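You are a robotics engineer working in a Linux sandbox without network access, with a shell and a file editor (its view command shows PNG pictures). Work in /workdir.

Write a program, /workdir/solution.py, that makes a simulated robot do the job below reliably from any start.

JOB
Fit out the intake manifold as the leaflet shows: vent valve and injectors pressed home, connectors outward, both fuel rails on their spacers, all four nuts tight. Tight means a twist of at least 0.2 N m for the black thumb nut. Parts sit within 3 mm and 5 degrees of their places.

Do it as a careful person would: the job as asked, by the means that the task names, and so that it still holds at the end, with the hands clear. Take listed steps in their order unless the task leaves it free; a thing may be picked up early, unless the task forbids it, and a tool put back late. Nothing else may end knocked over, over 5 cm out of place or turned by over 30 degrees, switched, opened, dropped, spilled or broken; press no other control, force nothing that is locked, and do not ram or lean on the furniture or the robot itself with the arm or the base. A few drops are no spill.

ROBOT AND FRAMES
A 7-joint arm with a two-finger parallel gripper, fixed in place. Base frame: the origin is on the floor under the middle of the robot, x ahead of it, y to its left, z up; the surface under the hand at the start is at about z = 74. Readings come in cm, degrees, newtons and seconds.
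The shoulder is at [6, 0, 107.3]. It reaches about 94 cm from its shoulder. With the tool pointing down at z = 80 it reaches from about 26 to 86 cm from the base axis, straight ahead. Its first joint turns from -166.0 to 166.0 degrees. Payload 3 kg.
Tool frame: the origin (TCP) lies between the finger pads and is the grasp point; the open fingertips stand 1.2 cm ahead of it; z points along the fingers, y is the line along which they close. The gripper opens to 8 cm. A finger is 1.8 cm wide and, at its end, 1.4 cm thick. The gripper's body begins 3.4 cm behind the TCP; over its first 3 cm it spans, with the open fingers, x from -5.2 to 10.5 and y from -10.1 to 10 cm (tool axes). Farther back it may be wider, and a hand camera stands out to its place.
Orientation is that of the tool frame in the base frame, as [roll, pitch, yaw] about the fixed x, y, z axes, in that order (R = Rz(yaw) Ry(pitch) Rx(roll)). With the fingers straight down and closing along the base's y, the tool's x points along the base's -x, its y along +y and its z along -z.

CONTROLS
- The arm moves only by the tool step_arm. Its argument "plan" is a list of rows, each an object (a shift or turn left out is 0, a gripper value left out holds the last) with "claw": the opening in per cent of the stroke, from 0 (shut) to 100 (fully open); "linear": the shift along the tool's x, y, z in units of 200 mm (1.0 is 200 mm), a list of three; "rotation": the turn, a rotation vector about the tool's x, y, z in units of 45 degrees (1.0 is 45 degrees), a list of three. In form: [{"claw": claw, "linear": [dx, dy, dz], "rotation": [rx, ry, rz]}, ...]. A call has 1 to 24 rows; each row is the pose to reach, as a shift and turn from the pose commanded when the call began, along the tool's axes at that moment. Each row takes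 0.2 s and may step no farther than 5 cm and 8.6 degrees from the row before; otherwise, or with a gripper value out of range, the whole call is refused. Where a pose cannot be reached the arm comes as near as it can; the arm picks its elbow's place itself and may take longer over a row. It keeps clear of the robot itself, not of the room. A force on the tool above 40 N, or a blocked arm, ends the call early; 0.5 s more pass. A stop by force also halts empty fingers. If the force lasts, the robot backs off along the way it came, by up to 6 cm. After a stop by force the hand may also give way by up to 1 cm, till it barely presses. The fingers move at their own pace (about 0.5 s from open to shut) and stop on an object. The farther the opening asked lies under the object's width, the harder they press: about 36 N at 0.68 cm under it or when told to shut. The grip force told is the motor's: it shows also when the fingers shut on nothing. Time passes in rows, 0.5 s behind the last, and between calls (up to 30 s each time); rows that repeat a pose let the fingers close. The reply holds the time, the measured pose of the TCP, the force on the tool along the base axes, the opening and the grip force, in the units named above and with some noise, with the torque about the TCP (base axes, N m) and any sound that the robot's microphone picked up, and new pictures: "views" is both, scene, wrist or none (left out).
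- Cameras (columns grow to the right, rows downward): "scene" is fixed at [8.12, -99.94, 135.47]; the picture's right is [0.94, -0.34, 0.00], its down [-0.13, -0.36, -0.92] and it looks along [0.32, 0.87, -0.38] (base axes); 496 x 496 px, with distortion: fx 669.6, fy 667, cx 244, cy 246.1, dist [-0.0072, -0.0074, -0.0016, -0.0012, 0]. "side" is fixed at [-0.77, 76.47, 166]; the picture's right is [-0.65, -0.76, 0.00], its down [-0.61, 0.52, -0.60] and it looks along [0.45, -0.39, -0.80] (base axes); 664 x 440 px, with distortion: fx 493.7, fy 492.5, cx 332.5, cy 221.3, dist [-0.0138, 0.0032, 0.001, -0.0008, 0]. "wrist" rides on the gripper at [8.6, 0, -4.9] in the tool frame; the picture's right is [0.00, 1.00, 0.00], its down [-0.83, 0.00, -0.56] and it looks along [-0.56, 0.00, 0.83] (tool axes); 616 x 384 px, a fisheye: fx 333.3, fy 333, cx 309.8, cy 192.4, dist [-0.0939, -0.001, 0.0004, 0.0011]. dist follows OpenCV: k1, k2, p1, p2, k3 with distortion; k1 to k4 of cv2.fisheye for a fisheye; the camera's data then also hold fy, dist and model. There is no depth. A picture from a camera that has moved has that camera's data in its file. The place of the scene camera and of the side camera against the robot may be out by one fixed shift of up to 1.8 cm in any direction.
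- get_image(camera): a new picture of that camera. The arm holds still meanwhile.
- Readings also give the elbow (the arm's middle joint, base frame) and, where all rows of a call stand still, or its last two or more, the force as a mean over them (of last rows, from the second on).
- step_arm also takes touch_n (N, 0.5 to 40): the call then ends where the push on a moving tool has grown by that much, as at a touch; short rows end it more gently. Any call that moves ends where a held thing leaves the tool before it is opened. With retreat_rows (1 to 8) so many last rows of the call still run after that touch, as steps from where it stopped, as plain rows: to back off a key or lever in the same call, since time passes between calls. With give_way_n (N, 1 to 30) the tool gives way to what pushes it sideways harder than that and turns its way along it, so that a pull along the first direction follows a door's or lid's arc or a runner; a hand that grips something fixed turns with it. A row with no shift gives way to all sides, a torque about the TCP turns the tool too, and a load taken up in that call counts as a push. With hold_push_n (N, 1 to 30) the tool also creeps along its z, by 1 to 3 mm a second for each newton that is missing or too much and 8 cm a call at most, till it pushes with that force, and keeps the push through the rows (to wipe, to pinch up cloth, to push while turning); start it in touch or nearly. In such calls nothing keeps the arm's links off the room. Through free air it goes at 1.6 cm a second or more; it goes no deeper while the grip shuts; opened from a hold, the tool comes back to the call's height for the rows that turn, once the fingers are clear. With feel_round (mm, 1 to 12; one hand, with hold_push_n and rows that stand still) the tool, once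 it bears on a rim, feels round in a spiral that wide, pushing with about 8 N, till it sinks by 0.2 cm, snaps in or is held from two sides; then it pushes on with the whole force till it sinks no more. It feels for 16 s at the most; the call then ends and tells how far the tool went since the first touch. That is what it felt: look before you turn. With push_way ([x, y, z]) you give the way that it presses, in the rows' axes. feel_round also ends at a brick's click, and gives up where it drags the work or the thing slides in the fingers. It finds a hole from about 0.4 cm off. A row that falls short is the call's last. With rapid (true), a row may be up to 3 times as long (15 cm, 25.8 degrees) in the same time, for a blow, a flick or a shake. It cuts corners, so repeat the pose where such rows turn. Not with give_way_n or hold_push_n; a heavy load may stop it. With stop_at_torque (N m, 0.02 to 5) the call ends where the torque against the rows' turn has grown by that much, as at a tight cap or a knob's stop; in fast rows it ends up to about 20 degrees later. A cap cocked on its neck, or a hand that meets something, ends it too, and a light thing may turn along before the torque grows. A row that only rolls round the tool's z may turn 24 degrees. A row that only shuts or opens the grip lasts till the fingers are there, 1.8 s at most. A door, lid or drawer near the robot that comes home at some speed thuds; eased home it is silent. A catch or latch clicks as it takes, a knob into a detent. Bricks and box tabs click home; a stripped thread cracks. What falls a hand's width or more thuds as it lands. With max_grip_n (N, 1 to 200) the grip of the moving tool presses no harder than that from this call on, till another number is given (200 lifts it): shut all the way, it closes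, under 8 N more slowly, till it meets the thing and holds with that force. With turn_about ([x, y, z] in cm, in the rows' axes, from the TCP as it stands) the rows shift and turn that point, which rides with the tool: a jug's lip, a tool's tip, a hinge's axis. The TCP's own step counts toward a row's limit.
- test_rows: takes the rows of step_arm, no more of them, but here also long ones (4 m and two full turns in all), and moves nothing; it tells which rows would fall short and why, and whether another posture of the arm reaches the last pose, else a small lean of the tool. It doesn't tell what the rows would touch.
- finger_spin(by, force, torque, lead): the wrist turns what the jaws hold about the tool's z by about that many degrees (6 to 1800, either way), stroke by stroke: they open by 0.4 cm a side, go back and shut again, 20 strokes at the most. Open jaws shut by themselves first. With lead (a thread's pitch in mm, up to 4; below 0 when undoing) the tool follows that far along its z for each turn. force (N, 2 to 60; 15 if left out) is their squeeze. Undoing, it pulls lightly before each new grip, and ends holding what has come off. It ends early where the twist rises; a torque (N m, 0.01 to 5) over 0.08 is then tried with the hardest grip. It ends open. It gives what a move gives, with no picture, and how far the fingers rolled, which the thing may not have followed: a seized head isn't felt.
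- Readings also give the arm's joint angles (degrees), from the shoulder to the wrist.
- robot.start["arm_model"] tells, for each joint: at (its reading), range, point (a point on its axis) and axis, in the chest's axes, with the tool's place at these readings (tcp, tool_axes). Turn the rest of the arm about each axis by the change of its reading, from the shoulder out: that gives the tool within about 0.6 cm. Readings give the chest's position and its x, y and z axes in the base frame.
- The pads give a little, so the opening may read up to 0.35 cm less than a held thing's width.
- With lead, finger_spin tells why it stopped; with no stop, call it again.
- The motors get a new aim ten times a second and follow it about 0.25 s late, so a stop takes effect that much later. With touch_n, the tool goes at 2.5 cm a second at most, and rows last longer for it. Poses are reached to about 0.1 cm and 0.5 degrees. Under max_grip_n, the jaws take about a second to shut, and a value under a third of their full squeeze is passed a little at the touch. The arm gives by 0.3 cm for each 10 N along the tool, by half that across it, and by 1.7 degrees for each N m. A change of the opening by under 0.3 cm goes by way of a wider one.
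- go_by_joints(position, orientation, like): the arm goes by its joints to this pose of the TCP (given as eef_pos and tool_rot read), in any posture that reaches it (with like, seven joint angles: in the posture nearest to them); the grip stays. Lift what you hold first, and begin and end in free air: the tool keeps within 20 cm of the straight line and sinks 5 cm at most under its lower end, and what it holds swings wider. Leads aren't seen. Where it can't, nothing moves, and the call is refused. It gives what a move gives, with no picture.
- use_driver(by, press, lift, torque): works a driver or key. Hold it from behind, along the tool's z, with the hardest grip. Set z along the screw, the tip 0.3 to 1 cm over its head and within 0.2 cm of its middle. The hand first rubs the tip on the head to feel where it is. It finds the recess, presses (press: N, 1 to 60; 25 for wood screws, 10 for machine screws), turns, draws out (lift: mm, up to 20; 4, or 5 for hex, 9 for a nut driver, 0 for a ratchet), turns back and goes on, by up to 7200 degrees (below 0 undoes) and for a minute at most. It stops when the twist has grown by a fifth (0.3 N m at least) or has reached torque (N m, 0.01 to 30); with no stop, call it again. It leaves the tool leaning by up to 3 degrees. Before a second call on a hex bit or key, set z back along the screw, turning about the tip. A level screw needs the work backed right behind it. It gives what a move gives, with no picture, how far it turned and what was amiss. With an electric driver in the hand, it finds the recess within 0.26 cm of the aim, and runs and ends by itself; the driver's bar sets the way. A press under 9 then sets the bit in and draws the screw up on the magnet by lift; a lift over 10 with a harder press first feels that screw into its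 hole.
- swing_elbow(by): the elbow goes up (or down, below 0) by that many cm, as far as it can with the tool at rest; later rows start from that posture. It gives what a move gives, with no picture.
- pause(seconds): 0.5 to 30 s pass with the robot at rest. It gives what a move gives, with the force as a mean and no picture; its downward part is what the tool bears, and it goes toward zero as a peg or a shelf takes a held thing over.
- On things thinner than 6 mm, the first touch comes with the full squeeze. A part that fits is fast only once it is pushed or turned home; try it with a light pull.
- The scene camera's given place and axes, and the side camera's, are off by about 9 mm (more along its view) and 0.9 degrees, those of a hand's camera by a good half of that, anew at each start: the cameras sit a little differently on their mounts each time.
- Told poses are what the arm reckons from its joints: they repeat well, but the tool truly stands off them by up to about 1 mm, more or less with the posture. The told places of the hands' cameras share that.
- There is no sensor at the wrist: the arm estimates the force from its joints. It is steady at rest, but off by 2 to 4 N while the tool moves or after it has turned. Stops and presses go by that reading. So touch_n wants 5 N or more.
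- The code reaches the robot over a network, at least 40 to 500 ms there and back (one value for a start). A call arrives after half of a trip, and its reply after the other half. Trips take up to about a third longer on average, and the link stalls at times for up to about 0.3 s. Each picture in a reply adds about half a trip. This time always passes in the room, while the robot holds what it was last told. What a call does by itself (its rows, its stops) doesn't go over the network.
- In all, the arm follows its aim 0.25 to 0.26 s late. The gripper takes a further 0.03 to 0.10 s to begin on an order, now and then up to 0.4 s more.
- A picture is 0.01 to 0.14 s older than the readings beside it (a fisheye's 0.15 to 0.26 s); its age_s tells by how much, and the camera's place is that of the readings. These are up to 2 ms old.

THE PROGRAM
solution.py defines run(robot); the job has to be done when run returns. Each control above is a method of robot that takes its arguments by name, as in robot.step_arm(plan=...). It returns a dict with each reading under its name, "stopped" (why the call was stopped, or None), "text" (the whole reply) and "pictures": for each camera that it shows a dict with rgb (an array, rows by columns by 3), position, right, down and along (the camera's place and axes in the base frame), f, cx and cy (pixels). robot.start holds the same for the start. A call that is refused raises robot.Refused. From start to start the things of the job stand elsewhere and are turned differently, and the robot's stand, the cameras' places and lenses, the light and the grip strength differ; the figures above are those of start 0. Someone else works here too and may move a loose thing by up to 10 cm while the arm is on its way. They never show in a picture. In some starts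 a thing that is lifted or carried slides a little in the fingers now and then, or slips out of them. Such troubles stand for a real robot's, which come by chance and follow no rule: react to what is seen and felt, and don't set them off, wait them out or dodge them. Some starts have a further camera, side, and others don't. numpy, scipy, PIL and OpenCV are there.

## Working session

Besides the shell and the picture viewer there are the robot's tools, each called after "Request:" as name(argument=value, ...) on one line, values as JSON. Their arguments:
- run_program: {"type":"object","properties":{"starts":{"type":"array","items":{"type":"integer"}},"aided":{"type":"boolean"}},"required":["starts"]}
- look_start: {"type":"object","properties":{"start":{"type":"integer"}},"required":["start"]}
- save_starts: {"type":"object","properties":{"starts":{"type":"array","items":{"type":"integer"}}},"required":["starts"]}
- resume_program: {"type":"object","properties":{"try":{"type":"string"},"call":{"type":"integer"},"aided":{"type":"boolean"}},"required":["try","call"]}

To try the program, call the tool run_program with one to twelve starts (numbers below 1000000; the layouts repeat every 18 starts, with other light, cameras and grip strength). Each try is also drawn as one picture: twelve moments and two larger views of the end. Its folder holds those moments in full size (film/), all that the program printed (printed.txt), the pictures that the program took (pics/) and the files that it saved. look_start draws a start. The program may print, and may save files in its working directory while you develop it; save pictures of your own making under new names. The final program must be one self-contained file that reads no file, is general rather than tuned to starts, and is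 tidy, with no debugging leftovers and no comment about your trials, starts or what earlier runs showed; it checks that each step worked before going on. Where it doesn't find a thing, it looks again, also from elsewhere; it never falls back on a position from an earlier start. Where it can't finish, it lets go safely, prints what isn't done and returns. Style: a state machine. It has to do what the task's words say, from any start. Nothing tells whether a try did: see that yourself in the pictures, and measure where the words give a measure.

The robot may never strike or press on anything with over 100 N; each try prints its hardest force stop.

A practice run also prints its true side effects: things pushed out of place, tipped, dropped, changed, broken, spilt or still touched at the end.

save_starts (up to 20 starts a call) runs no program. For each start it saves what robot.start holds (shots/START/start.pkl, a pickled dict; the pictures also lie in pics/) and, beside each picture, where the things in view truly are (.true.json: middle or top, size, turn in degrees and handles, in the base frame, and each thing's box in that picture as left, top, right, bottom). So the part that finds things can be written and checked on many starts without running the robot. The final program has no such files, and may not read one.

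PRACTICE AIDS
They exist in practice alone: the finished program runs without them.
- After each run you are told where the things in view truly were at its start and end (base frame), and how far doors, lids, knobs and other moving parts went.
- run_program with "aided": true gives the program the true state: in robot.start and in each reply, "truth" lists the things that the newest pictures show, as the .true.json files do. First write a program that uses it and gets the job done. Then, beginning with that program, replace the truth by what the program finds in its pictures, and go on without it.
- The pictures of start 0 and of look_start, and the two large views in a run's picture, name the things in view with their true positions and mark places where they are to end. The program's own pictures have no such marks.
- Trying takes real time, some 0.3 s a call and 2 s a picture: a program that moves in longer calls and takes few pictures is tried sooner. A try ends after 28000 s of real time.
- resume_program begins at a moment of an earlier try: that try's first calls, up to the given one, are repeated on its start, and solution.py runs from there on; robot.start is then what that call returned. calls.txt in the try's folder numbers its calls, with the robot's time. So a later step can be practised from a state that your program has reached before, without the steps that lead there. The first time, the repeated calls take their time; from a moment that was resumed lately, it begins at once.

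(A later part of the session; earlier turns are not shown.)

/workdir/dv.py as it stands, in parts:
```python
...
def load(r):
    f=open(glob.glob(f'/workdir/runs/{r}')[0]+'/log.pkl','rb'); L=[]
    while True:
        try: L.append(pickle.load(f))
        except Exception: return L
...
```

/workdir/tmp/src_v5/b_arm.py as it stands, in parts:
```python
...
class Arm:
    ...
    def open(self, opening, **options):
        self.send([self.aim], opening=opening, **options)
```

```bash
cd /workdir && cat fv.py | head -60; cat > jq.py <<'E'
import sys,pickle,numpy as np
run=sys.argv[1]; a,b=map(int,sys.argv[2].split(':'))
f=open(f'runs/{run}/log.pkl','rb')
try:
    while True:
        d=pickle.load(f)
        if d['n']==0 and len(sys.argv)>3: print(d['arm_model']['range'])
        if a<=d['n']<=b:
            k=[k for k in d if k.startswith('out of reach')]
            print(d['n'],d['tag'],d.get('call'),d['eef_pos'],np.round(d['tool_rot']),np.round(d['joint angles']),d[k[0]][:170] if k else '')
except EOFError: pass
E
python3 jq.py 028_start108 36:64 r
```

```text
from dv import *
# fv.py run filter(kind:name) [from:to] size cols : overlays of logged fits
SH={s.name:s for s in (INJECTOR,VALVE,SPACER,NUT,RAIL,RACK,BOARD,BLOCK,LEAFLET,PEGS)}
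def pk(f):
    f=open(f,'rb'); L=[]
    while True:
        try: L.append(pickle.load(f))
        except Exception: return L
def state(run,n):
    D=pk(f'runs/{run}/states.pkl'); d=([D[0]]+[x for x in D if x['n']<=n])[-1]
    w=World(Pose(*d['frame'])); w.mat=d['mat']; steps=leaflet_steps(); seats=sum(steps,[])
    for s,x in zip(seats,d['done']): s.done=x
    for nm,p,k in d['things']:
        w.things.append(Thing(SH[nm],Pose(*p))); w.things[-1].seat=None if k is None else seats[k]
    si=Sight.__new__(Sight); si.world=w; si.gain=d['gain']
    return w,si,Pose(*d['mount']),steps
class R0: pass
def planner(run,n):
    w,si,m,steps=state(run,n); L=pk(f'runs/{run}/log.pkl'); r=R0(); r.start=L[0]; arm=Arm(r); arm.mount=m
    arm.read([o for o in L if o['n']<=n and 'wrist_force' in o][-1]); arm.aim=arm.pose
    return w,si,arm,Planner(w,arm),steps
def desc(w,o):
    R=w.frame.R.T@o.R
    return '%s h%d p%d r%d'%(w.frame.local(o.p).round(1),heading(np.cross(R[:,1],UP)),np.degrees(np.arcsin(R[2,0])),np.degrees(np.arcsin(R[2,1])))
if __name__=='__main__':
    run=sys.argv[1]; kind,name=sys.argv[2].split(':'); a,b=map(int,sys.argv[3].split(':')); V=views(run); ims=[]
    for n,k,nm,p,R in pk(f'runs/{run}/fits.pkl'):
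        if k.startswith(kind) and name in nm and a<=n<=b:
            w,si,m,_=state(run,n); pose=Pose(p,R); sk=[t for t in w.things if t.shape.name==nm]
            for v in [v for v in V if v.n<=n][-(2 if k.startswith('check') else 1):]:
                v.remount(m); ims.append(label(overlay(si,SH[nm],pose,v,sk,int(sys.argv[4])),'%d %s'%(n,k)))
    save(mont(ims,int(sys.argv[5])))
[[-164.0, 164.0], [-99.0, 99.0], [-164.0, 164.0], [6.0, 174.0], [-164.0, 164.0], [-33.0, 179.0], [-209.0, 119.0]]
36 CHECK step_arm [47.17, 16.46, 95.63] [ 180.   11. -158.] [ 22. -11.  -0. 154.   0.  26.  -0.] 
37 CHECK step_arm [55.03, 19.63, 95.53] [ 180.  -34. -158.] [ 22.  25.   0. 100.   0.  90.  -0.] 
38 PICK step_arm [34.74, 45.53, 82.52] [ 180.   10. -170.] [ 53.  22.   4. 133. -26.  20.  70.] 
39 PICK step_arm [34.71, 45.89, 82.68] [-178.   10. -168.] [ 54.  22.   4. 131. -26.  23.  69.] 
40 PICK step_arm [35.92, 45.87, 75.74] [-178.   10. -168.] [ 56.  33.  -0. 127. -30.  16.  73.] 
41 PICK step_arm [35.92, 45.86, 75.76] [-178.   10. -168.] [ 56.  33.  -0. 127. -30.  16.  73.] 
42 PICK step_arm [35.91, 45.83, 78.75] [-178.   10. -168.] [ 54.  28.   2. 129. -28.  19.  71.] 
43 MOVE_ASIDE step_arm [38.84, -4.78, 78.56] [ 179.    7. -168.] [  10.   22.  -34.  151. -106.  -17.   73.] 
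44 MOVE_ASIDE step_arm [55.23, -16.27, 79.18] [ 180.   10. -168.] [ -11.   42.  -17.  102. -148.  -33.  119.] row 9 (row 9: joint 6, 7 at its end (1 is at the shoulder); short by 2.1 cm and 0.0 degrees)
45 RECOVER step_arm [55.23, -16.25, 79.2] [ 180.   10. -168.] [ -11.   42.  -17.  102. -148.  -33.  118.] 
46 RECOVER step_arm [55.08, -16.16, 80.45] [-180.   10. -168.] [ -10.   40.  -18.  104. -148.  -33.  119.] row 3 (row 3: joint 6, 7 at its end (1 is at the shoulder); short by 0.8 cm and 1.0 degrees)
47 MOVE_ASIDE step_arm [39.64, -23.93, 79.04] [ 180.   11. -168.] [ -33.   30.  -16.  128. -135.  -24.   81.] 
48 MOVE_ASIDE step_arm [39.65, -23.92, 76.03] [ 180.   11. -168.] [ -38.   33.  -11.  128. -132.  -20.   76.] 
49 MOVE_ASIDE step_arm [39.65, -23.92, 76.04] [ 180.   11. -168.] [ -38.   33.  -11.  128. -132.  -20.   76.] 
50 MOVE_ASIDE step_arm [38.65, -24.13, 81.41] [ 180.   11. -168.] [ -32.   26.  -18.  129. -139.  -26.   84.] 
51 SEARCH step_arm [39.93, -23.88, 84.79] [171.  10. 165.] [ -35.   24.  -13.  125. -146.  -33.  118.] row 5 (row 5: joint 6, 7 at its end (1 is at the shoulder); short by 0.8 cm and 6.0 degrees)
52 RECOVER step_arm [39.73, -23.91, 85.37] [171.  10. 165.] [ -35.   23.  -13.  126. -146.  -33.  118.] row 1 (row 1: joint 6, 7 at its end (1 is at the shoulder); short by 0.8 cm and 0.0 degrees)
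53 SEARCH step_arm [39.65, -23.73, 85.85] [171.  10. 164.] [ -35.   22.  -13.  127. -146.  -33.  119.] row 2 (row 2: joint 6, 7 at its end (1 is at the shoulder); short by 1.0 cm and 7.0 degrees)
54 RECOVER step_arm [39.47, -23.77, 86.4] [171.  11. 164.] [ -35.   21.  -14.  127. -146.  -33.  118.] row 1 (row 1: joint 6, 7 at its end (1 is at the shoulder); short by 0.8 cm and 0.0 degrees)
55 SEARCH step_arm [39.41, -23.66, 86.93] [172.  11. 164.] [ -34.   20.  -14.  128. -146.  -32.  119.] row 2 (row 2: joint 6, 7 at its end (1 is at the shoulder); short by 1.5 cm and 8.0 degrees)
56 RECOVER step_arm [39.22, -23.63, 87.46] [172.  12. 164.] [ -35.   18.  -14.  129. -146.  -32.  119.] row 1 (row 1: joint 6, 7 at its end (1 is at the shoulder); short by 0.8 cm and 0.0 degrees)
57 SEARCH step_arm [39.19, -23.49, 87.72] [172.  12. 163.] [ -34.   18.  -15.  129. -146.  -33.  120.] row 2 (row 2: joint 6, 7 at its end (1 is at the shoulder); short by 1.1 cm and 8.0 degrees)
58 RECOVER step_arm [38.97, -23.5, 88.28] [172.  12. 163.] [ -33.   17.  -16.  130. -146.  -33.  120.] row 1 (row 1: joint 6, 7 at its end (1 is at the shoulder); short by 0.8 cm and 0.0 degrees)
59 SEARCH step_arm [38.89, -23.41, 88.51] [171.  12. 161.] [ -32.   16.  -18.  130. -144.  -33.  120.] row 2 (row 2: joint 6, 7 at its end (1 is at the shoulder); short by 0.7 cm and 8.0 degrees)
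60 RECOVER step_arm [38.76, -23.41, 89.01] [171.  13. 161.] [ -32.   15.  -18.  131. -144.  -33.  120.] row 1 (row 1: joint 6, 7 at its end (1 is at the shoulder); short by 0.8 cm and 0.0 degrees)
61 SEARCH go_by_joints [38.74, -22.86, 94.65] [180. -17. 104.] [-39.  -7.   0. 145.  12.  57.  29.] 
62 SEARCH step_arm [38.78, -22.94, 94.73] [180. -17. 104.] [-39.  -7.   0. 145.  12.  57.  29.] 
63 SEARCH step_arm [38.11, -24.67, 94.67] [ 180.  -17. -146.] [-32.  -9.  -1. 148. -21.  50. -51.] 
64 LEAVE step_arm [50.47, 23.59, 110.56] [-180.  -26. -152.] [ -4.   9.  34. 101.  -4.  98.   4.] 
```

```bash
cd /workdir && python3 ls.py 028_start114 235:300 v | cut -c1-200 | head -90; python3 jq.py 028_start114 245:275 | cut -c1-230
```

```text
  #235 1 {max_grip_n: 200} p=[40.04 -7.25 80.76] F=[.6 .7 -1.8] gap=3.46/20
  #236 8P p=[40.05 -8.02 85.6] F=[2.4 1.0 -.8] gap=3.46/21
hold .81 [-.06 -.81 .92] slant -18.3 [.24 3.4] at [22.3 -.8 10.] t18 TRUE [-.14 .03 -.05] t18 y90.0/-88
== FIT injector t=663
placing c1.2 [-5.59 -10.2 5.] [-5.8 -11. 9.9] h178 p18 r0
  #237 24 p=[34.93 19.87 89.49] F=[11.9 1.7 -3.8] gap=3.46/20
  #238 5 p=[29.99 19.91 87.65] F=[13.9 1.1 -3.0] gap=3.46/19
  #239 5P p=[29.97 19.9 86.2] F=[13.7 .3 -3.3] gap=3.46/20
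hold .81 [-.1 -.74 .93] slant -18.6 [.1 .43] at [-5.7 -11.1 10.6] t0 TRUE [-.13 -.14 -.01] t0 y-92.0/90
line up [-.05 -.06 -.01] [.09 .44]
  #240 3 p=[29.94 19.78 85.79] F=[12.9 2.0 -3.0] gap=3.46/20
line err [.01 -. .07] [.29 .26 .02]
  #241 11 {touch_n: 5} p=[29.97 19.79 84.36] F=[.1 -.3 .0] gap=3.46/19
  #242 3 p=[29.96 19.77 84.16] F=[.7 .0 -.9] gap=3.46/20
  #243 3 p=[29.94 19.77 83.91] F=[-.8 -5.5 6.8] gap=3.46/20 {heard: snap}
  #244 3 p=[29.94 19.77 83.91] F=[-3.2 -6.6 7.7] gap=3.46/20
  #245 3 p=[29.94 19.77 83.9] F=[-2.9 -6.4 10.7] gap=3.46/20
  #246 3 p=[29.94 19.77 83.9] F=[-3.1 -7.4 13.6] gap=3.46/20
home True [.01 -.01 -.02] snap
  #247 1 p=[29.94 19.76 83.9] F=[.8 -1.1 .3] gap=4.36/0
  #248 4 p=[30.09 21.57 88.75] F=[1.3 -.4 -.7] gap=4.36/0
== CHECK injector t=690
  #249 go_by_joints p=[33.67 18.18 92.7] F=[-.6 -2.6 -1.2] gap=4.36/0
  #250 5P p=[33.68 18.17 92.71] F=[-.7 -2.5 -1.2] gap=7.96/0
  #251 go_by_joints p=[33.31 22.43 92.67] F=[-1.1 .4 .7] gap=7.96/0
  #252 5P p=[33.19 22.36 92.55] F=[-.2 .3 1.5] gap=7.96/0
check .71 [-.14 .02 -.11] [.3 1.4 -3.3] at [-5.6 -11. 8.2] t1 TRUE [-.07 -.08 -.1] t0 y-92.0/87
== ADJUST injector t=702
SETBACK out of reach
== RECOVER injector t=702
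  #253 3 p=[34.99 23.84 95.93] F=[-1.4 .4 .7] gap=7.96/0
== CHECK injector t=704
  #254 go_by_joints p=[33.74 18.13 95.89] F=[.5 -1.8 -1.8] gap=7.96/0
  #255 5P p=[33.66 18.24 92.72] F=[.4 -2.9 -1.5] gap=7.96/0
  #256 go_by_joints p=[33.28 22.34 92.75] F=[-.5 -.7 .4] gap=7.96/0
  #257 5P p=[33.28 22.5 92.55] F=[-2.0 .6 1.9] gap=7.96/0
check .71 [-.12 -.03 -.08] [.1 .7 -2.9] at [-5.6 -11. 8.2] t1 TRUE [-.07 -.03 -.06] t0 y-92.0/87
== CHOOSE injector t=716
== PICK injector t=716
  #258 13P p=[34.86 58.69 82.35] F=[-1.9 -1.6 -.5] gap=4.97/0
confirm 3 .69 [.42 2.31] at [-44. -5.9 .6] t89 TRUE [.05 -.08 -.2] t90 y-178.0/10
grasp c4.2 w3.6/5.0 True [-44.7 -6. 1.6] h-177 p0 r-3
  #259 4 p=[34.35 58.68 82.49] F=[-.9 -2.3 -1.8] gap=4.97/0
  #260 15 {touch_n: 7} p=[34.76 58.73 75.48] F=[-.4 1.1 2.1] gap=4.97/0
  #261 1 {max_grip_n: 200} p=[34.74 58.71 75.46] F=[-.6 1.0 .7] gap=3.46/21
  #262 4 p=[34.7 58.69 78.44] F=[-.6 -1.0 -1.6] gap=3.46/20
== RIGHT injector t=732
  #263 24 p=[41.01 9.4 91.12] F=[.7 1.1 -.7] gap=3.46/21
  #264 13 p=[38.3 -7.21 85.5] F=[-1.2 .3 .0] gap=3.46/21
  #265 3 {max_grip_n: 3} p=[38.29 -7.21 85.5] F=[-1.0 1.3 -.5] gap=3.53/4
  #266 18 {touch_n: 14} p=[38.02 -7.26 80.87] F=[.8 -2.5 1.0] gap=3.53/4
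  #267 1 {max_grip_n: 200} p=[38.02 -7.26 80.87] F=[.9 -1.7 .7] gap=3.49/20
  #268 8P p=[38.1 -8.1 85.59] F=[-.1 -1.6 .4] gap=3.49/20
hold .85 [.02 -.78 .62] slant 23.1 [.51 5.28] at [22.3 -2.9 10.3] t23 TRUE [.22 -.06 -.16] t20 y-90.0/83
== FIT injector t=752
placing c3.7 [16.77 -10.2 5.] [17.1 -11. 9.5] h-173 p-23 r0
  #269 10 p=[29.91 -3.1 87.29] F=[-1.1 -2.4 .0] gap=3.49/20
  #270 5P p=[29.87 -3.07 85.83] F=[-1.2 -2.9 -.3] gap=3.49/20
hold .84 [.1 -.77 .57] slant 22.5 [.06 1.68] at [16.8 -11.1 10.6] t1 TRUE [.23 -.08 -.18] t3 y-84.0/88
line up [-.05 . -.] [.09 1.69]
  #271 3 p=[29.89 -3.04 85.39] F=[-1.7 -2.6 -.6] gap=3.49/20
line err [-.02 -.06 .02] [.19 -.2 -.26]
  #272 11 {touch_n: 5} p=[29.91 -3.01 83.98] F=[-.1 .4 -.7] gap=3.49/20
  #273 3 p=[29.91 -2.99 83.73] F=[.5 .5 -.1] gap=3.49/20
  #274 3 p=[29.91 -3.01 83.53] F=[.6 .2 2.0] gap=3.49/20
  #275 3 p=[29.94 -2.93 83.43] F=[-.3 3.3 7.2] gap=3.49/21 {heard: snap}
  #276 3 p=[29.94 -2.94 83.43] F=[.0 5.0 9.5] gap=3.49/19
  #277 3 p=[29.94 -2.94 83.43] F=[-.6 5.4 13.1] gap=3.49/20
home True [.03 .04 -.14] snap
  #278 1 p=[29.93 -2.95 83.43] F=[.3 .5 -.2] gap=4.39/0 {heard: pop}
  #279 4 p=[30.14 -5.06 88.2] F=[-.2 1.1 -1.8] gap=4.39/0
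== CHECK injector t=774
  #280 7P p=[32.24 -8.14 91.81] F=[2.3 .3 -.3] gap=7.99/0
  #281 go_by_joints p=[34.28 -3.26 92.58] F=[.6 4.2 2.9] gap=7.99/0
  #282 5P p=[34.21 -3.23 92.55] F=[.0 4.0 4.3] gap=7.99/0
check .72 [-.04 . -.12] [.1 .3 7.1] at [16.9 -11. 8.2] t0 TRUE [-.08 -.01 -.12] t0 y-83.0/97
== ADJUST injector t=784
SETBACK no room above a fitted part
== RECOVER injector t=784
  #283 3 p=[36.4 -3.56 95.9] F=[-.3 4.4 2.4] gap=7.99/0
== CHECK injector t=786
  #284 go_by_joints p=[32.16 -8.12 95.86] F=[.8 .8 -.2] gap=7.99/0
  #285 5P p=[32.17 -8.12 91.84] F=[1.0 -.1 -.1] gap=7.99/0
  #286 go_by_joints p=[34.25 -3.23 92.57] F=[-.3 2.9 3.4] gap=7.99/0
  #287 5P p=[34.25 -3.29 92.58] F=[.7 3.5 4.3] gap=7.99/0
check .71 [-.03 -.03 -.16] [-.3 .3 7.] at [16.9 -11. 8.1] t0 TRUE [-.04 -.02 -.15] t0 y-83.0/97
== ADJUST injector t=799
SETBACK no room above a fitted part
== RECOVER injector t=799
245 FIT step_arm [29.94, 19.77, 83.9] [180. -18. -92.] [ 65.  -3. -22. 162. -24.  36. -24.] 
246 FIT step_arm [29.94, 19.77, 83.9] [180. -18. -92.] [ 65.  -3. -22. 162. -24.  36. -24.] 
247 FIT step_arm [29.94, 19.76, 83.9] [180. -18. -92.] [ 65.  -3. -22. 162. -24.  36. -24.] 
248 FIT step_arm [30.09, 21.57, 88.75] [180. -18. -92.] [ 66. -11. -20. 160. -22.  47. -25.] 
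249 CHECK go_by_joints [33.67, 18.18, 92.7] [180.  11. -21.] [  30.  -20.    0.  162.   12.   45. -138.] 
250 CHECK step_arm [33.68, 18.17, 92.71] [180.  11. -21.] [  30.  -20.    0.  162.   12.   45. -138.] 
251 CHECK go_by_joints [33.31, 22.43, 92.67] [ 180.  -34. -141.] [ 30.   1.   9. 139.   0.  74.   0.] 
252 CHECK step_arm [33.19, 22.36, 92.55] [-180.  -35. -141.] [ 30.   1.   9. 139.  -0.  74.   0.] 
253 RECOVER step_arm [34.99, 23.84, 95.93] [-180.  -34. -141.] [ 30.   1.  10. 133.  -0.  80.   0.] 
254 CHECK go_by_joints [33.74, 18.13, 95.89] [180.  11. -20.] [  30.  -24.    0.  161.   11.   51. -137.] 
255 CHECK step_arm [33.66, 18.24, 92.72] [-180.   11.  -20.] [  31.  -20.   -0.  163.   12.   44. -138.] 
256 CHECK go_by_joints [33.28, 22.34, 92.75] [ 180.  -34. -141.] [ 32.   1.   7. 139.   0.  74.   0.] 
257 CHECK step_arm [33.28, 22.5, 92.55] [-180.  -34. -140.] [ 32.   1.   7. 139.  -0.  74.   0.] 
258 PICK step_arm [34.86, 58.69, 82.35] [180.  -0. -87.] [ 51.  38.  14. 102. -13.  41. -22.] 
259 PICK step_arm [34.35, 58.68, 82.49] [-176.   -0.  -88.] [ 54.  37.  11. 105. -16.  38. -17.] 
260 PICK step_arm [34.76, 58.73, 75.48] [-176.   -0.  -88.] [ 55.  46.   9. 101. -18.  33. -16.] 
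261 PICK step_arm [34.74, 58.71, 75.46] [-176.   -0.  -88.] [ 55.  46.   9. 101. -18.  33. -16.] 
262 PICK step_arm [34.7, 58.69, 78.44] [-176.   -0.  -88.] [ 54.  42.  10. 103. -18.  35. -16.] 
263 RIGHT step_arm [41.01, 9.4, 91.12] [-179.   -0.  -89.] [ 16. -15.  -1. 163.  -2.  32. -74.] 
264 RIGHT step_arm [38.3, -7.21, 85.5] [-180.   -0.  -90.] [  3.  -8. -18. 168.  -8.  19. -97.] 
265 RIGHT step_arm [38.29, -7.21, 85.5] [-180.   -0.  -90.] [  3.  -8. -18. 168.  -8.  19. -97.] 
266 RIGHT step_arm [38.02, -7.26, 80.87] [-180.   -0.  -90.] [   6.    4.  -16.  168.    7.    9. -108.] 
267 RIGHT step_arm [38.02, -7.26, 80.87] [-180.   -0.  -90.] [   6.    4.  -16.  168.    7.    9. -108.] 
268 RIGHT step_arm [38.1, -8.1, 85.59] [-180.    0.  -90.] [  7.  -9. -24. 168. -10.  20. -98.] 
269 FIT step_arm [29.91, -3.1, 87.29] [-179.   23.  -84.] [ -66.  -38.   58.  174.   64.   63. -162.] 
270 FIT step_arm [29.87, -3.07, 85.83] [-179.   23.  -84.] [ -67.  -33.   61.  174.   66.   58. -163.] 
271 FIT step_arm [29.89, -3.04, 85.39] [-179.   23.  -82.] [ -68.  -32.   62.  173.   65.   57. -164.] 
272 FIT step_arm [29.91, -3.01, 83.98] [-179.   23.  -82.] [ -71.  -27.   66.  173.   67.   52. -166.] 
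273 FIT step_arm [29.91, -2.99, 83.73] [-179.   23.  -82.] [ -72.  -26.   67.  173.   67.   51. -166.] 
274 FIT step_arm [29.91, -3.01, 83.53] [-179.   23.  -82.] [ -72.  -26.   67.  173.   67.   50. -166.] 
275 FIT step_arm [29.94, -2.93, 83.43] [-180.   23.  -82.] [ -73.  -25.   68.  173.   67.   50. -166.] 
```

```bash
cd /workdir && python3 ls.py 028_start114 300:900 s | cut -c1-900; python3 ls.py 028_start114 408:432 v | cut -c1-170
```

```text
 C.72 [.01 -.03 -.14] [-.1 -.3 7.4] y-83.0/97
302 inj .68[-5.5 16. 1.] t91 c11.7 p9 MOVE_ASIDE SEARCH
315 inj .67[-44.2 10. .9] t90 c3.8 p0r1 H.87/26 MOVE_ASIDE SEARCH
334 inj .63[42.3 7.9 3.3] t0 c1.4 p29 >c1.8 H.83/-30 [.03 .02 -.08] snap C.72 [-.14 -. -.15] [. 1.5 -2.9] y-91.0/87 ADJUST | SETBACK no room above a fitted part C.72 [-.11 .04 -.14] [.3 1.3 -2.9] y-91.0/87 ADJUST | SETBACK no room above a fitted part C.70 [-.11 .04 -.15] [.2 1.2 -3.3] y-91.0/87 ADJUST | SETBACK no room above a fitted part C.70 [-.13 .05 -.13] [.5 1.2 -2.8] y-91.0/87 ADJUST | SETBACK no room above a fitted part C.70 [-.14 .04 -.15] [.3 1.4 -2.9] y-91.0/87
372 spa .71[8.1 14.5 1.5] t0 c4.0 p-29 >c0.7 H.89/33 [-.11 -.08 .05] C.81 [-.12 . -.15] [-.6 1.5 .1] y77.0/90
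389 spa .59[24.7 1.8 2.2] t1 c0.4 p9 >c0.1 H.90/-10 felt [.08 .04 .07] C.83 [. -.08 -.19] [-1.9 . -.] y151.0/-90
404 spa .87[35.2 14.2 1.5] t1 c0.0 p0 >c0.0 H.83/6 H.86/8 home False [.06 .09 3.83] >c0.1 H.87/6 home False [-.01 .02 3.81] >c0.1 H.86/4 home False [-.04 .05 3.68] MOVE_ASIDE SEARCH
437 spa .88[35.9 30. 1.5] t0 c0.1 p0 >c0.0 H.86/1 [.02 .04 .15] C.82 [.02 -.06 -.21] [-.2 -2.1 -.] y26.0/-90
453 spa .87[-44.1 3.9 1.5] t0 c1.0 p19 >c0.6 H.90/-20 [.1 .01 .15] C.86 [-.11 -.1 -.15] [-.2 2.4 .2] y6.0/90 C.93 [-.03 .07 .09] [-1.5 .3 -.] C.81 [-.02 -.11 -.18] [-1.5 .4 .] y151.0/-90 C.75 [-.03 .04 -.1] [.3 .1 -.] y89.0/-90 C.73 [.01 -.01 -.13] [-.3 -. -1.3] y88.0/-91 C.85 [-.02 -.08 -.17] [-3.2 -1.4 -.1] y26.0/-90 C.71 [-.01 .01 -.11] [-.1 .2 -.3] y90.0/-90 C.81 [-.11 . -.16] [-.6 1.2 -.] y77.0/90 C.70 [.04 -.02 -.14] [. -.2 -1.3] y-92.0/89 C.72 [-.12 .01 -.11] [.2 .8 -3.2] y-92.0/87 ADJUST | SETBACK out of reach C.69 [-.18 .02 -.1] [.5 1.4 -3.8] y-92.0/86 ADJUST | SETBACK out of reach C.69 [-.17 -. -.11] [.2 1.6 -3.6] y-92.0/86 C.70 [-.12 . -.14] [-.1 1. -2.8] y-91.0/87 C.82 [-.08 -.09 -.14] [.2 1.4 -.] y6.0/90 C.68 [-.02 -.01 -.15] [.1 .1 7.2] y-83.0/97 C.74 [-.01 .03 -.12] [-.2 -. 2.1] y93.0/-88
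515 rai .82[21.8 19.9 1.2] t0 c0.8 p0r-5 >c0.2 H.72/0 H.72/0 | circled [[-.08, -.02, 1.81], [-.08, -.02, 1.86]] H.72/0 | levelled [[-.07, -.01, 1.66], [-.07, -.01, 1.75]] [-.24 .14 -3.43] felt [-. -.01 -.09] C.85 [-.04 .09 -.18] [-1. . -.] y90.0/-90
537 rai .73[-22.8 22.3 1.2] t0 c1.2 p19 >c0.8 H.63/-20 H.63/-20 | circled [[.01, .03, 1.79], [.01, -.03, 1.8]] H.63/-20 | levelled [[.01, .06, 1.76], [.01, -.0, 1.59]] [-.17 .68 -4.36] [.02 .01 .17] C.76 [-.02 .01 -.11] [-1. -.1 -.] y-90.0/90
559 nut .76[20.3 -17.7 .8] t1 c3.8 p49 >c1.9 H.74/-29 H.83/-30 felt [.08 . .4] TIGHTEN | spun False [] the arm has no room for the strokes [.09 -.01 .81] | SETBACK stopped in row 4: the held thing left the tool; the commanded pose is now the measured one C.75 [.04 -. .35] [.1 -1.2 -12.6] y101.0/77 TIGHTEN | spun False [] None [.11 .12 .52] C.72 [-. -.02 -.15] [-.3 -.3 -.1] y5.0/90 TIGHTEN | SETBACK out of reach, approached as far as the arm can C.65 [.01 -.01 -.15] [.3 .1 -.1] y5.0/90 TIGHTEN | SETBACK out of reach, approached as far as the arm can C.73 [-. .02 -.15] [.7 .6 -.2] y5.0/90 TIGHTEN | SETBACK out of reach, approached as far as the arm can C.68 [-. . -.15] [.5 . -.] y5.0/90
622 nut .87[27.6 -3.9 1.6] t1 c0.3 p0 >c0.0 H.86/-1 [-.05 .02 .67] TIGHTEN | spun False [] None [.06 -.05 1.1] C.71 [-.02 .02 -.21] [-.3 -.2 -.2] TIGHTEN | spun True [.26] it turns too hard, or the strokes slip, at about .26 N m [.67 .54 1.07] C.71 [-.01 -.03 -.16] [-2.4 -1.4 -34.4]
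665 nut .76[30.8 -19. .8] t0 c1.6 p19 >c0.3 H.86/-20 [-.03 .05 .88] TIGHTEN | spun True [.3] the twist at the wrist rose to the torque asked for [.05 -.04 .8] C.75 [-.02 . -.17] [-.3 .1 -.] y-29.0/-90
685 nut .77[37.2 -11.4 .8] t0 c0.4 p9 >c0.1 H.87/-10 [.01 -. .83] TIGHTEN | spun True [.3] the twist at the wrist rose to the torque asked for [.11 -.06 .82] C.75 [-.01 -.01 -.17] [-.1 -.1 -.1] C.74 [.04 -.03 -.2] [-.5 -.6 -.] TIGHTEN | spun True [.3] the twist at the wrist rose to the torque asked for [.08 -.01 .85] C.74 [.01 .02 -.18] [.5 -.2 .1] C.68 [-.01 .04 -.2] [-.1 -.5 -.] TIGHTEN | spun True [.3] the twist at the wrist rose to the torque asked for [. -.02 1.12] C.71 [.01 .04 -.18] [-.2 -.3 .] C.76 [-.02 .02 -.15] [-.3 .5 -.1] y-29.0/-90 TIGHTEN | spun False [] None [-.06 .13 1.14] C.72 [-.03 .03 -.16] [-.2 .4 .1] y-47.0/-90 TIGHTEN | spun True [.3] the twist at the wrist rose to the torque asked for [.09 -.02 .91] C.76 [-.02 .02 -.2] [-.2 .2 .2] y-48.0/-90 C.72 [-. -.01 -.15] [.2 .2 -.2] y5.0/90 LEAVE

  #408 1 {max_grip_n: 200} p=[55.14 -21.21 76.46] F=[-.6 -.7 .4] gap=1.51/22
  #409 4 p=[55.13 -21.2 79.53] F=[-1.0 -.3 .9] gap=1.51/21
== RIGHT spacer t=1171
== FIT spacer t=1171
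placing c0.0 [-11.18 7.8 9.] [-11.2 7.8 11.4] h155 p0 r0
  #410 24 p=[40.88 17.07 86.95] F=[3.3 -.3 -.8] gap=1.51/20
  #411 10 p=[48.76 25.23 93.06] F=[3.5 .5 -1.5] gap=1.51/21
  #412 5P p=[48.76 25.25 91.64] F=[5.1 .4 -.5] gap=1.51/21
hold .83 [-.35 .1 .87] slant 6.3 [.88 6.48] at [-11.5 7.9 15.8] t7 TRUE [.19 -.11 -.13] t0 y-36.0/76
line up [-.01 -.02 -.01] [.97 6.45]
  #413 5P p=[48.6 24.73 92.45] F=[2.8 -1.0 -1.4] gap=1.51/21
hold .86 [-.36 .08 .87] slant 7.9 [.08 1.68] at [-11.1 7.8 16.7] t2 TRUE [.13 -.06 -.09] t6 y-36.0/76
line up [-.01 -.04 -.01] [.05 1.68]
  #414 3 p=[48.62 24.71 92.07] F=[4.1 -.3 -1.0] gap=1.51/21
line err [.04 .02 .] [-.41 -.07 .14]
  #415 11 {touch_n: 5} p=[48.64 24.71 90.58] F=[-.7 -.4 -.1] gap=1.51/21
  #416 16 {touch_n: 8} p=[48.64 24.78 90.1] F=[2.2 4.2 -1.4] gap=1.51/21 row 4: TOUCH aske
home False [.06 .09 3.83]
  #417 8 p=[48.55 24.66 94.02] F=[-.5 .1 -1.2] gap=1.51/21
placing c0.1 [-11.18 7.8 9.] [-10.7 7.9 12.2] h-175 p-7 r0
  #418 6 p=[48.85 24.61 94.06] F=[1.3 1.5 -.9] gap=1.51/21
  #419 5P p=[48.87 24.62 92.57] F=[2.4 .7 -.5] gap=1.51/21
hold .87 [-.31 .1 .86] slant 5.7 [.08 2.43] at [-11.1 7.8 16.8] t3 TRUE [.17 -.09 -.06] t8 y-7.0/105
line up [-. -.06 -.01] [.02 2.42]
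  #420 3 p=[48.79 24.67 92.13] F=[1.5 .9 -1.0] gap=1.51/21
line err [-.04 -.08 .04] [-.13 .36 -.32]
  #421 11 {touch_n: 5} p=[48.82 24.73 90.7] F=[1.4 2.3 .9] gap=1.51/21
  #422 16 {touch_n: 8} p=[48.82 24.77 90.1] F=[-1.4 1.1 -1.7] gap=1.51/21 row 5: TOUCH aske
home False [-.01 .02 3.81]
  #423 8 p=[48.8 24.65 94.06] F=[-1.4 -.6 -1.9] gap=1.51/21
placing c0.1 [-11.18 7.8 9.] [-10.9 8.1 12.2] h-145 p-5 r0
  #424 6 p=[49.03 24.87 94.04] F=[.3 -.2 -1.7] gap=1.51/21
  #425 5P p=[49.0 24.86 92.61] F=[1.1 -.4 -.9] gap=1.51/21
hold .86 [-.31 .07 .82] slant 3.6 [.09 2.05] at [-11.2 7.8 16.9] t2 TRUE [.16 -.12 -.09] t8 y23.0/135
line up [.02 -.09 -.01] [.08 2.05]
  #426 3 p=[48.96 24.8 92.13] F=[1.2 .1 -1.0] gap=1.51/21
line err [-.03 -.05 .07] [.06 -.17 .26]
  #427 11 {touch_n: 5} p=[48.96 24.82 90.72] F=[1.1 2.4 .0] gap=1.51/21
  #428 16 {touch_n: 8} p=[48.95 24.9 89.94] F=[.0 -.4 -.8] gap=1.51/21 row 5: TOUCH aske
home False [-.04 .05 3.68]
  #429 9 p=[48.99 24.8 94.06] F=[.3 1.1 -.6] gap=1.51/21
== MOVE_ASIDE spacer t=1221
  #430 24 p=[45.19 57.65 80.29] F=[-.5 -.9 .0] gap=1.51/21
  #431 10 {touch_n: 6} p=[45.21 57.65 77.36] F=[.3 .1 -.2] gap=1.51/21
  #432 1 p=[45.21 57.64 77.35] F=[.0 .5 .1] gap=3.02/0
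```

```bash
cd /workdir && ls runs | tr '\n' ' ' | tail -c 900; cat src/e_vision.py; cat dv.py | head -50
```

```text
002_start0 003_start0 005_start0 005_start2 006_start1 006_start10 006_start11 006_start12 006_start14 006_start3 006_start4 006_start5 006_start6 006_start7 006_start8 006_start9 007_start0 007_start18 008_start1 008_start18 008_start36 008_start5 009_start18 009_start36 009_start5 010_start0 010_start18 010_start36 010_start54 011_start0 011_start18 011_start36 012_start3 012_start5 013_start12 013_start3 013_start5 013_start8 014_start12 015_start1 015_start13 015_start14 015_start15 015_start16 015_start17 015_start7 015_start8 016_start0 016_start10 016_start11 016_start12 016_start3 016_start4 016_start6 016_start9 017_start11 018_start11 019_start11 020_start11 021_start11 022_start11 023_start11 024_start11 025_start11 026_start11 027_start11 028_start108 028_start109 028_start113 028_start114 028_start118 028_start119 028_start121 028_start122 # ----------------------------------------------------------------------------- vision

FREE = (0.6, 0.6, 0.6, 20, 20, 20)       # how far a pose may be off: cm along, degrees about x, y, z
RESTING = (0.6, 0.6, 0.03, 0.5, 0.5, 20)
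FLAT = (2, 2, 0.01, 0.01, 0.01, 5)


class Sight:
    """Fits shapes to pictures, by the colours within their outlines and the edges along them."""

    def __init__(self, world, view):
        self.world = world
        grey = np.median(self.spread(view, range(-17, 18, 2), (-3.9, -1.2, 1.2, 3.9), LEDGE[2]), 0)
        mat = np.median(self.spread(view, range(-25, 26), (-17, -15.5, 17, 19), 0), 0)
        self.gain = (90 * grey[1] / mat[1] / grey).astype(np.float32)

    def spread(self, view, xs, ys, z):
        points = self.world.frame([(x, y, z) for x in xs for y in ys])
        return view.sample(view.project(points[self.world.shows(view, points)]))

    def materials(self, view, points):
        return evidence(view.sample(view.project(points), smooth=True) * self.gain)

    def nearest(self, views, point, count):
        """The pictures that show this point best."""
        showing = [view for view in views if self.world.shows(view, point + 0.7 * circle(4)).sum() > 1]
        return sorted(showing or views, key=lambda view: norm(view.pose.p - point))[:count]

    def edges(self, shape, pose, view, reach, skipped):
        """Outline points in sight, each with its normal in the picture, the way to its edge, and a weight."""
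        eye = pose.local(view.pose.p)
        points, along = shape.outline(eye)
        keep = self.world.shows(view, pose(points), skipped)
        points, along = points[keep], along[keep]
        aside = 0.02 * unit(np.cross(along, points - eye))
        (near, before), (far, behind) = (shape.cast(eye, unit(points + side * aside - eye)) for side in (-1, 1))
        creases = norm(eye - shape.middle) < 13 and shape is not MANIFOLD  # from close by, shading shows them too
        keep = ((before != behind) | creases) & (abs(np.minimum(near, far) - norm(points - eye)) < 0.3)
        points, aside, before, behind = pose(points[keep]), aside[keep] @ pose.R.T, before[keep], behind[keep]
        if not len(points):
            return points, np.zeros((0, 2)), np.zeros(0), np.zeros(0)
        pixels = view.project(points)
        normals = unit(view.project(points + 0.01 * along[keep] @ pose.R.T) - pixels) @ [[0, 1], [-1, 0]]
        normals *= np.sign(np.sum(normals * (view.project(points + aside) - pixels), 1))[:, None]
        span = np.maximum(2.0, reach * view.focal[0] / norm(points - view.pose.p))
        offsets = np.arange(-int(2 * span.max()) - 5, int(2 * span.max()) + 6) / 2
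        lines = pixels[:, None] + offsets[:, None] * normals[:, None]
        beside = (normals @ [[0, 1], [-1, 0]])[:, None]
        rgb = cv2.GaussianBlur((view.sample(lines + 0.6 * beside) + view.sample(lines - 0.6 * beside)) / 2 * self.gain, (5, 1), 1)
        looks, row = evidence(rgb), np.arange(len(points))
        lean = looks[row, :, before] - looks[row, :, behind]
        step = np.clip(lean[:, 1:-9] - lean[:, 9:-1], 0.4 * creases * (reach < 0.35), 0.6) / 0.6
        slope = norm(rgb[:, 5:-3] - rgb[:, 3:-5])
        left, mid, right, offsets = slope[:, :-2], slope[:, 1:-1], slope[:, 2:], offsets[5:-5]
        merit = step * mid / (mid + 4) * ((mid >= left) & (mid > right))
        k = np.argmax(merit * np.maximum(0, 1 - 0.6 * (offsets / span[:, None]) ** 2), 1)
        left, mid, right = left[row, k], mid[row, k], right[row, k]
        fine = np.clip((left - right) / (left - 2 * mid + right - 1e-6), -1, 1) / 4
        return points, normals, offsets[k] + fine, merit[row, k]

    def equations(self, shape, pose, view, reach, skipped):
        """How each edge's miss (pixels) shrinks with a shift of its point; the misses; the weights."""
        points, normals, miss, weight = self.edges(shape, pose, view, reach, skipped)
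        moved = view.project(points[:, None] + 0.01 * np.eye(3)) - view.project(points)[:, None]
        return points, np.sum(moved * normals[:, None], 2) / 0.01, miss, weight

    @staticmethod
    def solve(J, miss, weight, gone, give):
        """A step that explains the misses, heedless of stray edges, with gone so far and give in all."""
        step, stiff = np.zeros(J.shape[1]), 3 / np.square(give)
        wide = max(1.0, np.sqrt(np.sum(weight * miss ** 2) / (weight.sum() + 1e-9)))
        for scale in np.geomspace(1.5 * wide, 0.6 * wide ** 0.7, 6):
            w = weight / (1 + ((miss - J @ step) / scale) ** 2)
            step = np.linalg.solve(J.T @ (J * w[:, None]) + np.diag(stiff), J.T @ (w * miss) - stiff * gone)
        return step

    def fit(self, shape, pose, views, give, skipped=(), axes=np.eye(3), reaches=(0.5, 0.3, 0.15, 0.1)):
        """The pose nearby at which the shape's outline lies on the pictures' edges."""
        gone = np.zeros(6)
        for reach in reaches:
            found = [self.equations(shape, pose, view, reach, skipped) for view in views]
            points, pull, miss, weight = (np.concatenate(column) for column in zip(*found))
            middle = pose(shape.middle)
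            J = np.c_[pull @ axes, np.radians(np.cross(points - middle, pull)) @ axes]
            step = self.solve(J, miss, weight, gone, give)
            gone += step
            pose = pose.turned(turn(axes @ step[3:], norm(step[3:])), middle).shifted(axes @ step[:3])
        return pose

    def calibrate(self, views, mount):
        """Fits the manifold's frame and the camera's mount together. Returns the mount."""
        world, gone = self.world, np.zeros(12)
        give = (2, 2, 2, 0.01, 0.01, 5, 1, 1, 1, 1, 1, 1)
        for reach in (0.5, 0.3, 0.2, 0.1, 0.1):
            rows = []
            for view in views:
                points, pull, miss, weight = self.equations(MANIFOLD, world.frame, view, reach, [world.manifold])
                rows.append((np.c_[pull, np.radians(np.cross(points - world.frame.p, pull)), -pull @ view.pose.R,
                                   -np.radians(np.cross(points - view.pose.p, pull)) @ view.pose.R], miss, weight))
            step = self.solve(*(np.concatenate(column) for column in zip(*rows)), gone, give)
            gone += step
            world.manifold.pose = world.casting.pose = Pose(world.frame.p + step[:3], turn(UP, step[5]) @ world.frame.R)
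            mount = mount @ Pose(step[6:9], turn(step[9:], norm(step[9:])))
            for view in views:
                view.remount(mount)
        return mount

    def match(self, shape, pose, views, skipped=()):
        """How well the pictures bear out a pose, from 0 to 1."""
        total, shown = 0.0, 0.12
        for view in views:
            eye = pose.local(view.pose.p)
            skin = shape.skin[np.sum(unit(eye - shape.skin[:, :3]) * shape.skin[:, 3:6], 1) > 0.3, :3]
            seen = self.world.shows(view, pose(skin), skipped)
            if seen.sum() > 3:
                material = shape.cast(eye, unit(skin[seen] - eye))[1]
                inside = self.materials(view, pose(skin[seen]))[np.arange(seen.sum()), material].mean()
                _, _, miss, weight = self.edges(shape, pose, view, 0.15, skipped)
                slack = max(1.4, 0.08 * view.focal[0] / norm(eye - shape.middle))
                along = np.sum(np.minimum(1, 2 * weight) / (1 + (miss / slack) ** 4)) / (len(miss) + 1)
                total, shown = total + seen.mean() * np.sqrt(inside * along), shown + seen.mean()
        return total / shown

    def choose(self, shape, groups, views, give, count, skipped=(), axes=np.eye(3)):
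        """Fits the likeliest pose of so many of the groups. Returns the best one's score and pose."""
        poses = sum(groups, [])
        glance = Glance(shape, np.mean([pose(shape.middle) for pose in poses], 0), views, self.gain)
        scores = iter(glance.scores(poses, 0))
        leads = best_of([max([(next(scores), pose) for pose in group], key=first) for group in groups], 3 * count)
        leads = best_of([glance.nudge(pose, give, axes) for _, pose in leads], count)
        poses = [self.fit(shape, pose, views, give, skipped, axes) for _, pose in leads]
        return max(((self.match(shape, o, views, skipped) - 0.06 * (shape.round and o.axis[2] < 0.9), o) for o in poses), key=first)


class Glance:
    """Rough matches, by colour alone, for many poses about one place."""

    def __init__(self, shape, place, views, gain):
        self.shape, self.patches = shape, []
        for view in views:
            pixels = view.project(place + sphere(30) * min(shape.height / 2 + 2.5, 0.9 * norm(place - view.pose.p)))
            low, high = np.maximum(0, [pixels.min(0), pixels.max(0)]).astype(int)
            scale = view.focal[0] / norm(place - view.pose.p)
            stride, slack = int(scale / 14) + 1, 0.3 * scale
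            looks = evidence(view.smooth[low[1]:high[1]:stride, low[0]:high[0]:stride] * gain)
            if looks.size:
                wide = cv2.dilate(looks, np.ones((2 * int(slack / stride) + 1,) * 2))
                self.patches.append((view, low, stride, (cv2.GaussianBlur(wide, (0, 0), 0.5 * slack / stride), (looks + wide) / 2, looks)))

    def scores(self, poses, sharpness):
        p, R = stack(poses)
        skin, ways, telling = self.shape.aspects
        points = p[:, None] + skin[:, :3] @ np.swapaxes(R, 1, 2)
        total, weight = np.zeros(len(p)), 0.1
        for view, low, stride, levels in self.patches:
            pixels, looks = view.project(points), levels[sharpness]
            x, y = np.moveaxis(np.clip(np.round((pixels - low) / stride).astype(int), 0, np.array(looks.shape[1::-1]) - 1), -1, 0)
            eyes = np.einsum("ni,nij->nj", view.pose.p - p, R) - self.shape.middle
            facing = telling[(eyes @ ways.T).argmax(1)] * view.holds(pixels)
            total, weight = total + np.sum(facing * looks[y, x, skin[:, 6].astype(int)], 1), weight + facing.sum(1)
        return total / weight

    def nudge(self, pose, give, axes):
        """Improves a pose's score by trying others about it. Returns both."""
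        for sharpness, share in enumerate((0.7, 0.45, 0.25)):
            steps = np.random.default_rng(sharpness).normal(size=(50, 6)) * give * share
            turns = Rotation.from_rotvec(steps[:, 3:] @ axes.T, degrees=True).as_matrix()
            middle = pose(self.shape.middle)
            poses = [pose] + [pose.turned(R, middle).shifted(axes @ step[:3]) for R, step in zip(turns, steps)]
            score, pose = max(zip(self.scores(poses, sharpness), poses), key=first)
        return score, pose


"""dev helpers: load logs as Views using the src modules"""
import sys,glob,pickle,types,os,cv2,numpy as np
from mont import mont
np.set_printoptions(precision=2,suppress=True,linewidth=170)
S=types.ModuleType('S'); sys.modules['S']=S; S.LOG=sys.stdout; S.note=lambda *a,**k:print(*a)
for f in sorted(glob.glob('/workdir/src/*.py')): exec(compile(open(f).read(),f,'exec'),S.__dict__)
globals().update({k:v for k,v in S.__dict__.items() if not k.startswith('__')})
def load(r):
    f=open(glob.glob(f'/workdir/runs/{r}')[0]+'/log.pkl','rb'); L=[]
    while True:
        try: L.append(pickle.load(f))
        except Exception: return L
def toolpose(o): return Pose(o['eef_pos'],Rotation.from_euler('xyz',o['tool_rot'],degrees=True).as_matrix())
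def views(r,mount=None):
    out=[]
    for o in (load(r) if isinstance(r,str) else r):
        if 'wrist' in o.get('pictures',{}):
            v=View(o['pictures']['wrist'],toolpose(o),o['finger_gap'],mount or Pose()); v.tag=o['tag']; v.o=o; v.n=o.get('n'); out.append(v)
    return out
def bgr(a,gam=1): return np.ascontiguousarray((255*(np.clip(a,0,255)/255.)**gam).astype(np.uint8)[...,::-1])
def save(im,n='a'): cv2.imwrite(f'/workdir/v/{n}.png',im)
def plane(v,c,w,h,res,ex,ey,grid=0,gam=0.7):
    u=(np.arange(int(w/res)+1)*res-w/2); t=(np.arange(int(h/res)+1)*res-h/2)
    im=bgr(v.sample(v.project(np.array(c)+u[None,:,None]*np.array(ex)+t[:,None,None]*np.array(ey))),gam)
    if grid:
        for a in np.arange(-int(w/2/grid),int(w/2/grid)+1)*grid:
            for b in np.arange(-int(h/2/grid),int(h/2/grid)+1)*grid:
                cv2.circle(im,(int(round((a+w/2)/res)),int(round((b+h/2)/res))),2 if a==0 or b==0 else 1,(255,0,255),-1)
    return im
def label(im,t): cv2.putText(im,str(t),(3,14),0,.5,(0,0,255),1); return im
SUR={int(d.split('start')[1]):os.path.basename(d) for d in glob.glob('/workdir/runs/00[56]_start*')}
SUR=dict(sorted(SUR.items()))
def P6(x): return Pose(x[:3],Rotation.from_rotvec(x[3:6],degrees=True).as_matrix())
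def survey(s):
    x=pickle.load(open('/workdir/cals.pkl','rb'))[s]
    return views(SUR[s],P6(x)),Pose(x[6:9],turn(UP,x[9]))
def overlay(si,shape,pose,v,skipped=(),size=300,half=None,gam=.75,im=None):
    pts,n,miss,w=si.edges(shape,pose,v,0.15,skipped); u=v.project(pts); c=v.project(pose(shape.middle))
    half=half or max(20,1.15*abs(v.project(pose(shape.points))-c).max()); k=size/2/half
    A=np.array([[k,0,size/2-k*c[0]],[0,k,size/2-k*c[1]]])
    im=cv2.warpAffine(bgr(v.rgb*si.gain,gam),A,(size,size),flags=cv2.INTER_CUBIC)
    for p,m,ww in zip(u@A[:,:2].T+A[:,2],miss,w): cv2.circle(im,(int(p[0]*16),int(p[1]*16)),12,(255,0,255) if ww>.3 and abs(m)<1.5 else (0,0,255),-1,cv2.LINE_AA,4)
    return im
def scene(s):
    x=pickle.load(open('/workdir/cals2.pkl','rb'))[s]
    V=[v for v in views(SUR[s],P6(x)) if v.tag!='shut']; w=World(Pose(x[6:9],turn(UP,x[9])))
    return V,w,Sight(w,[v for v in V if v.tag=='scan2'][0]),P6(x)
```

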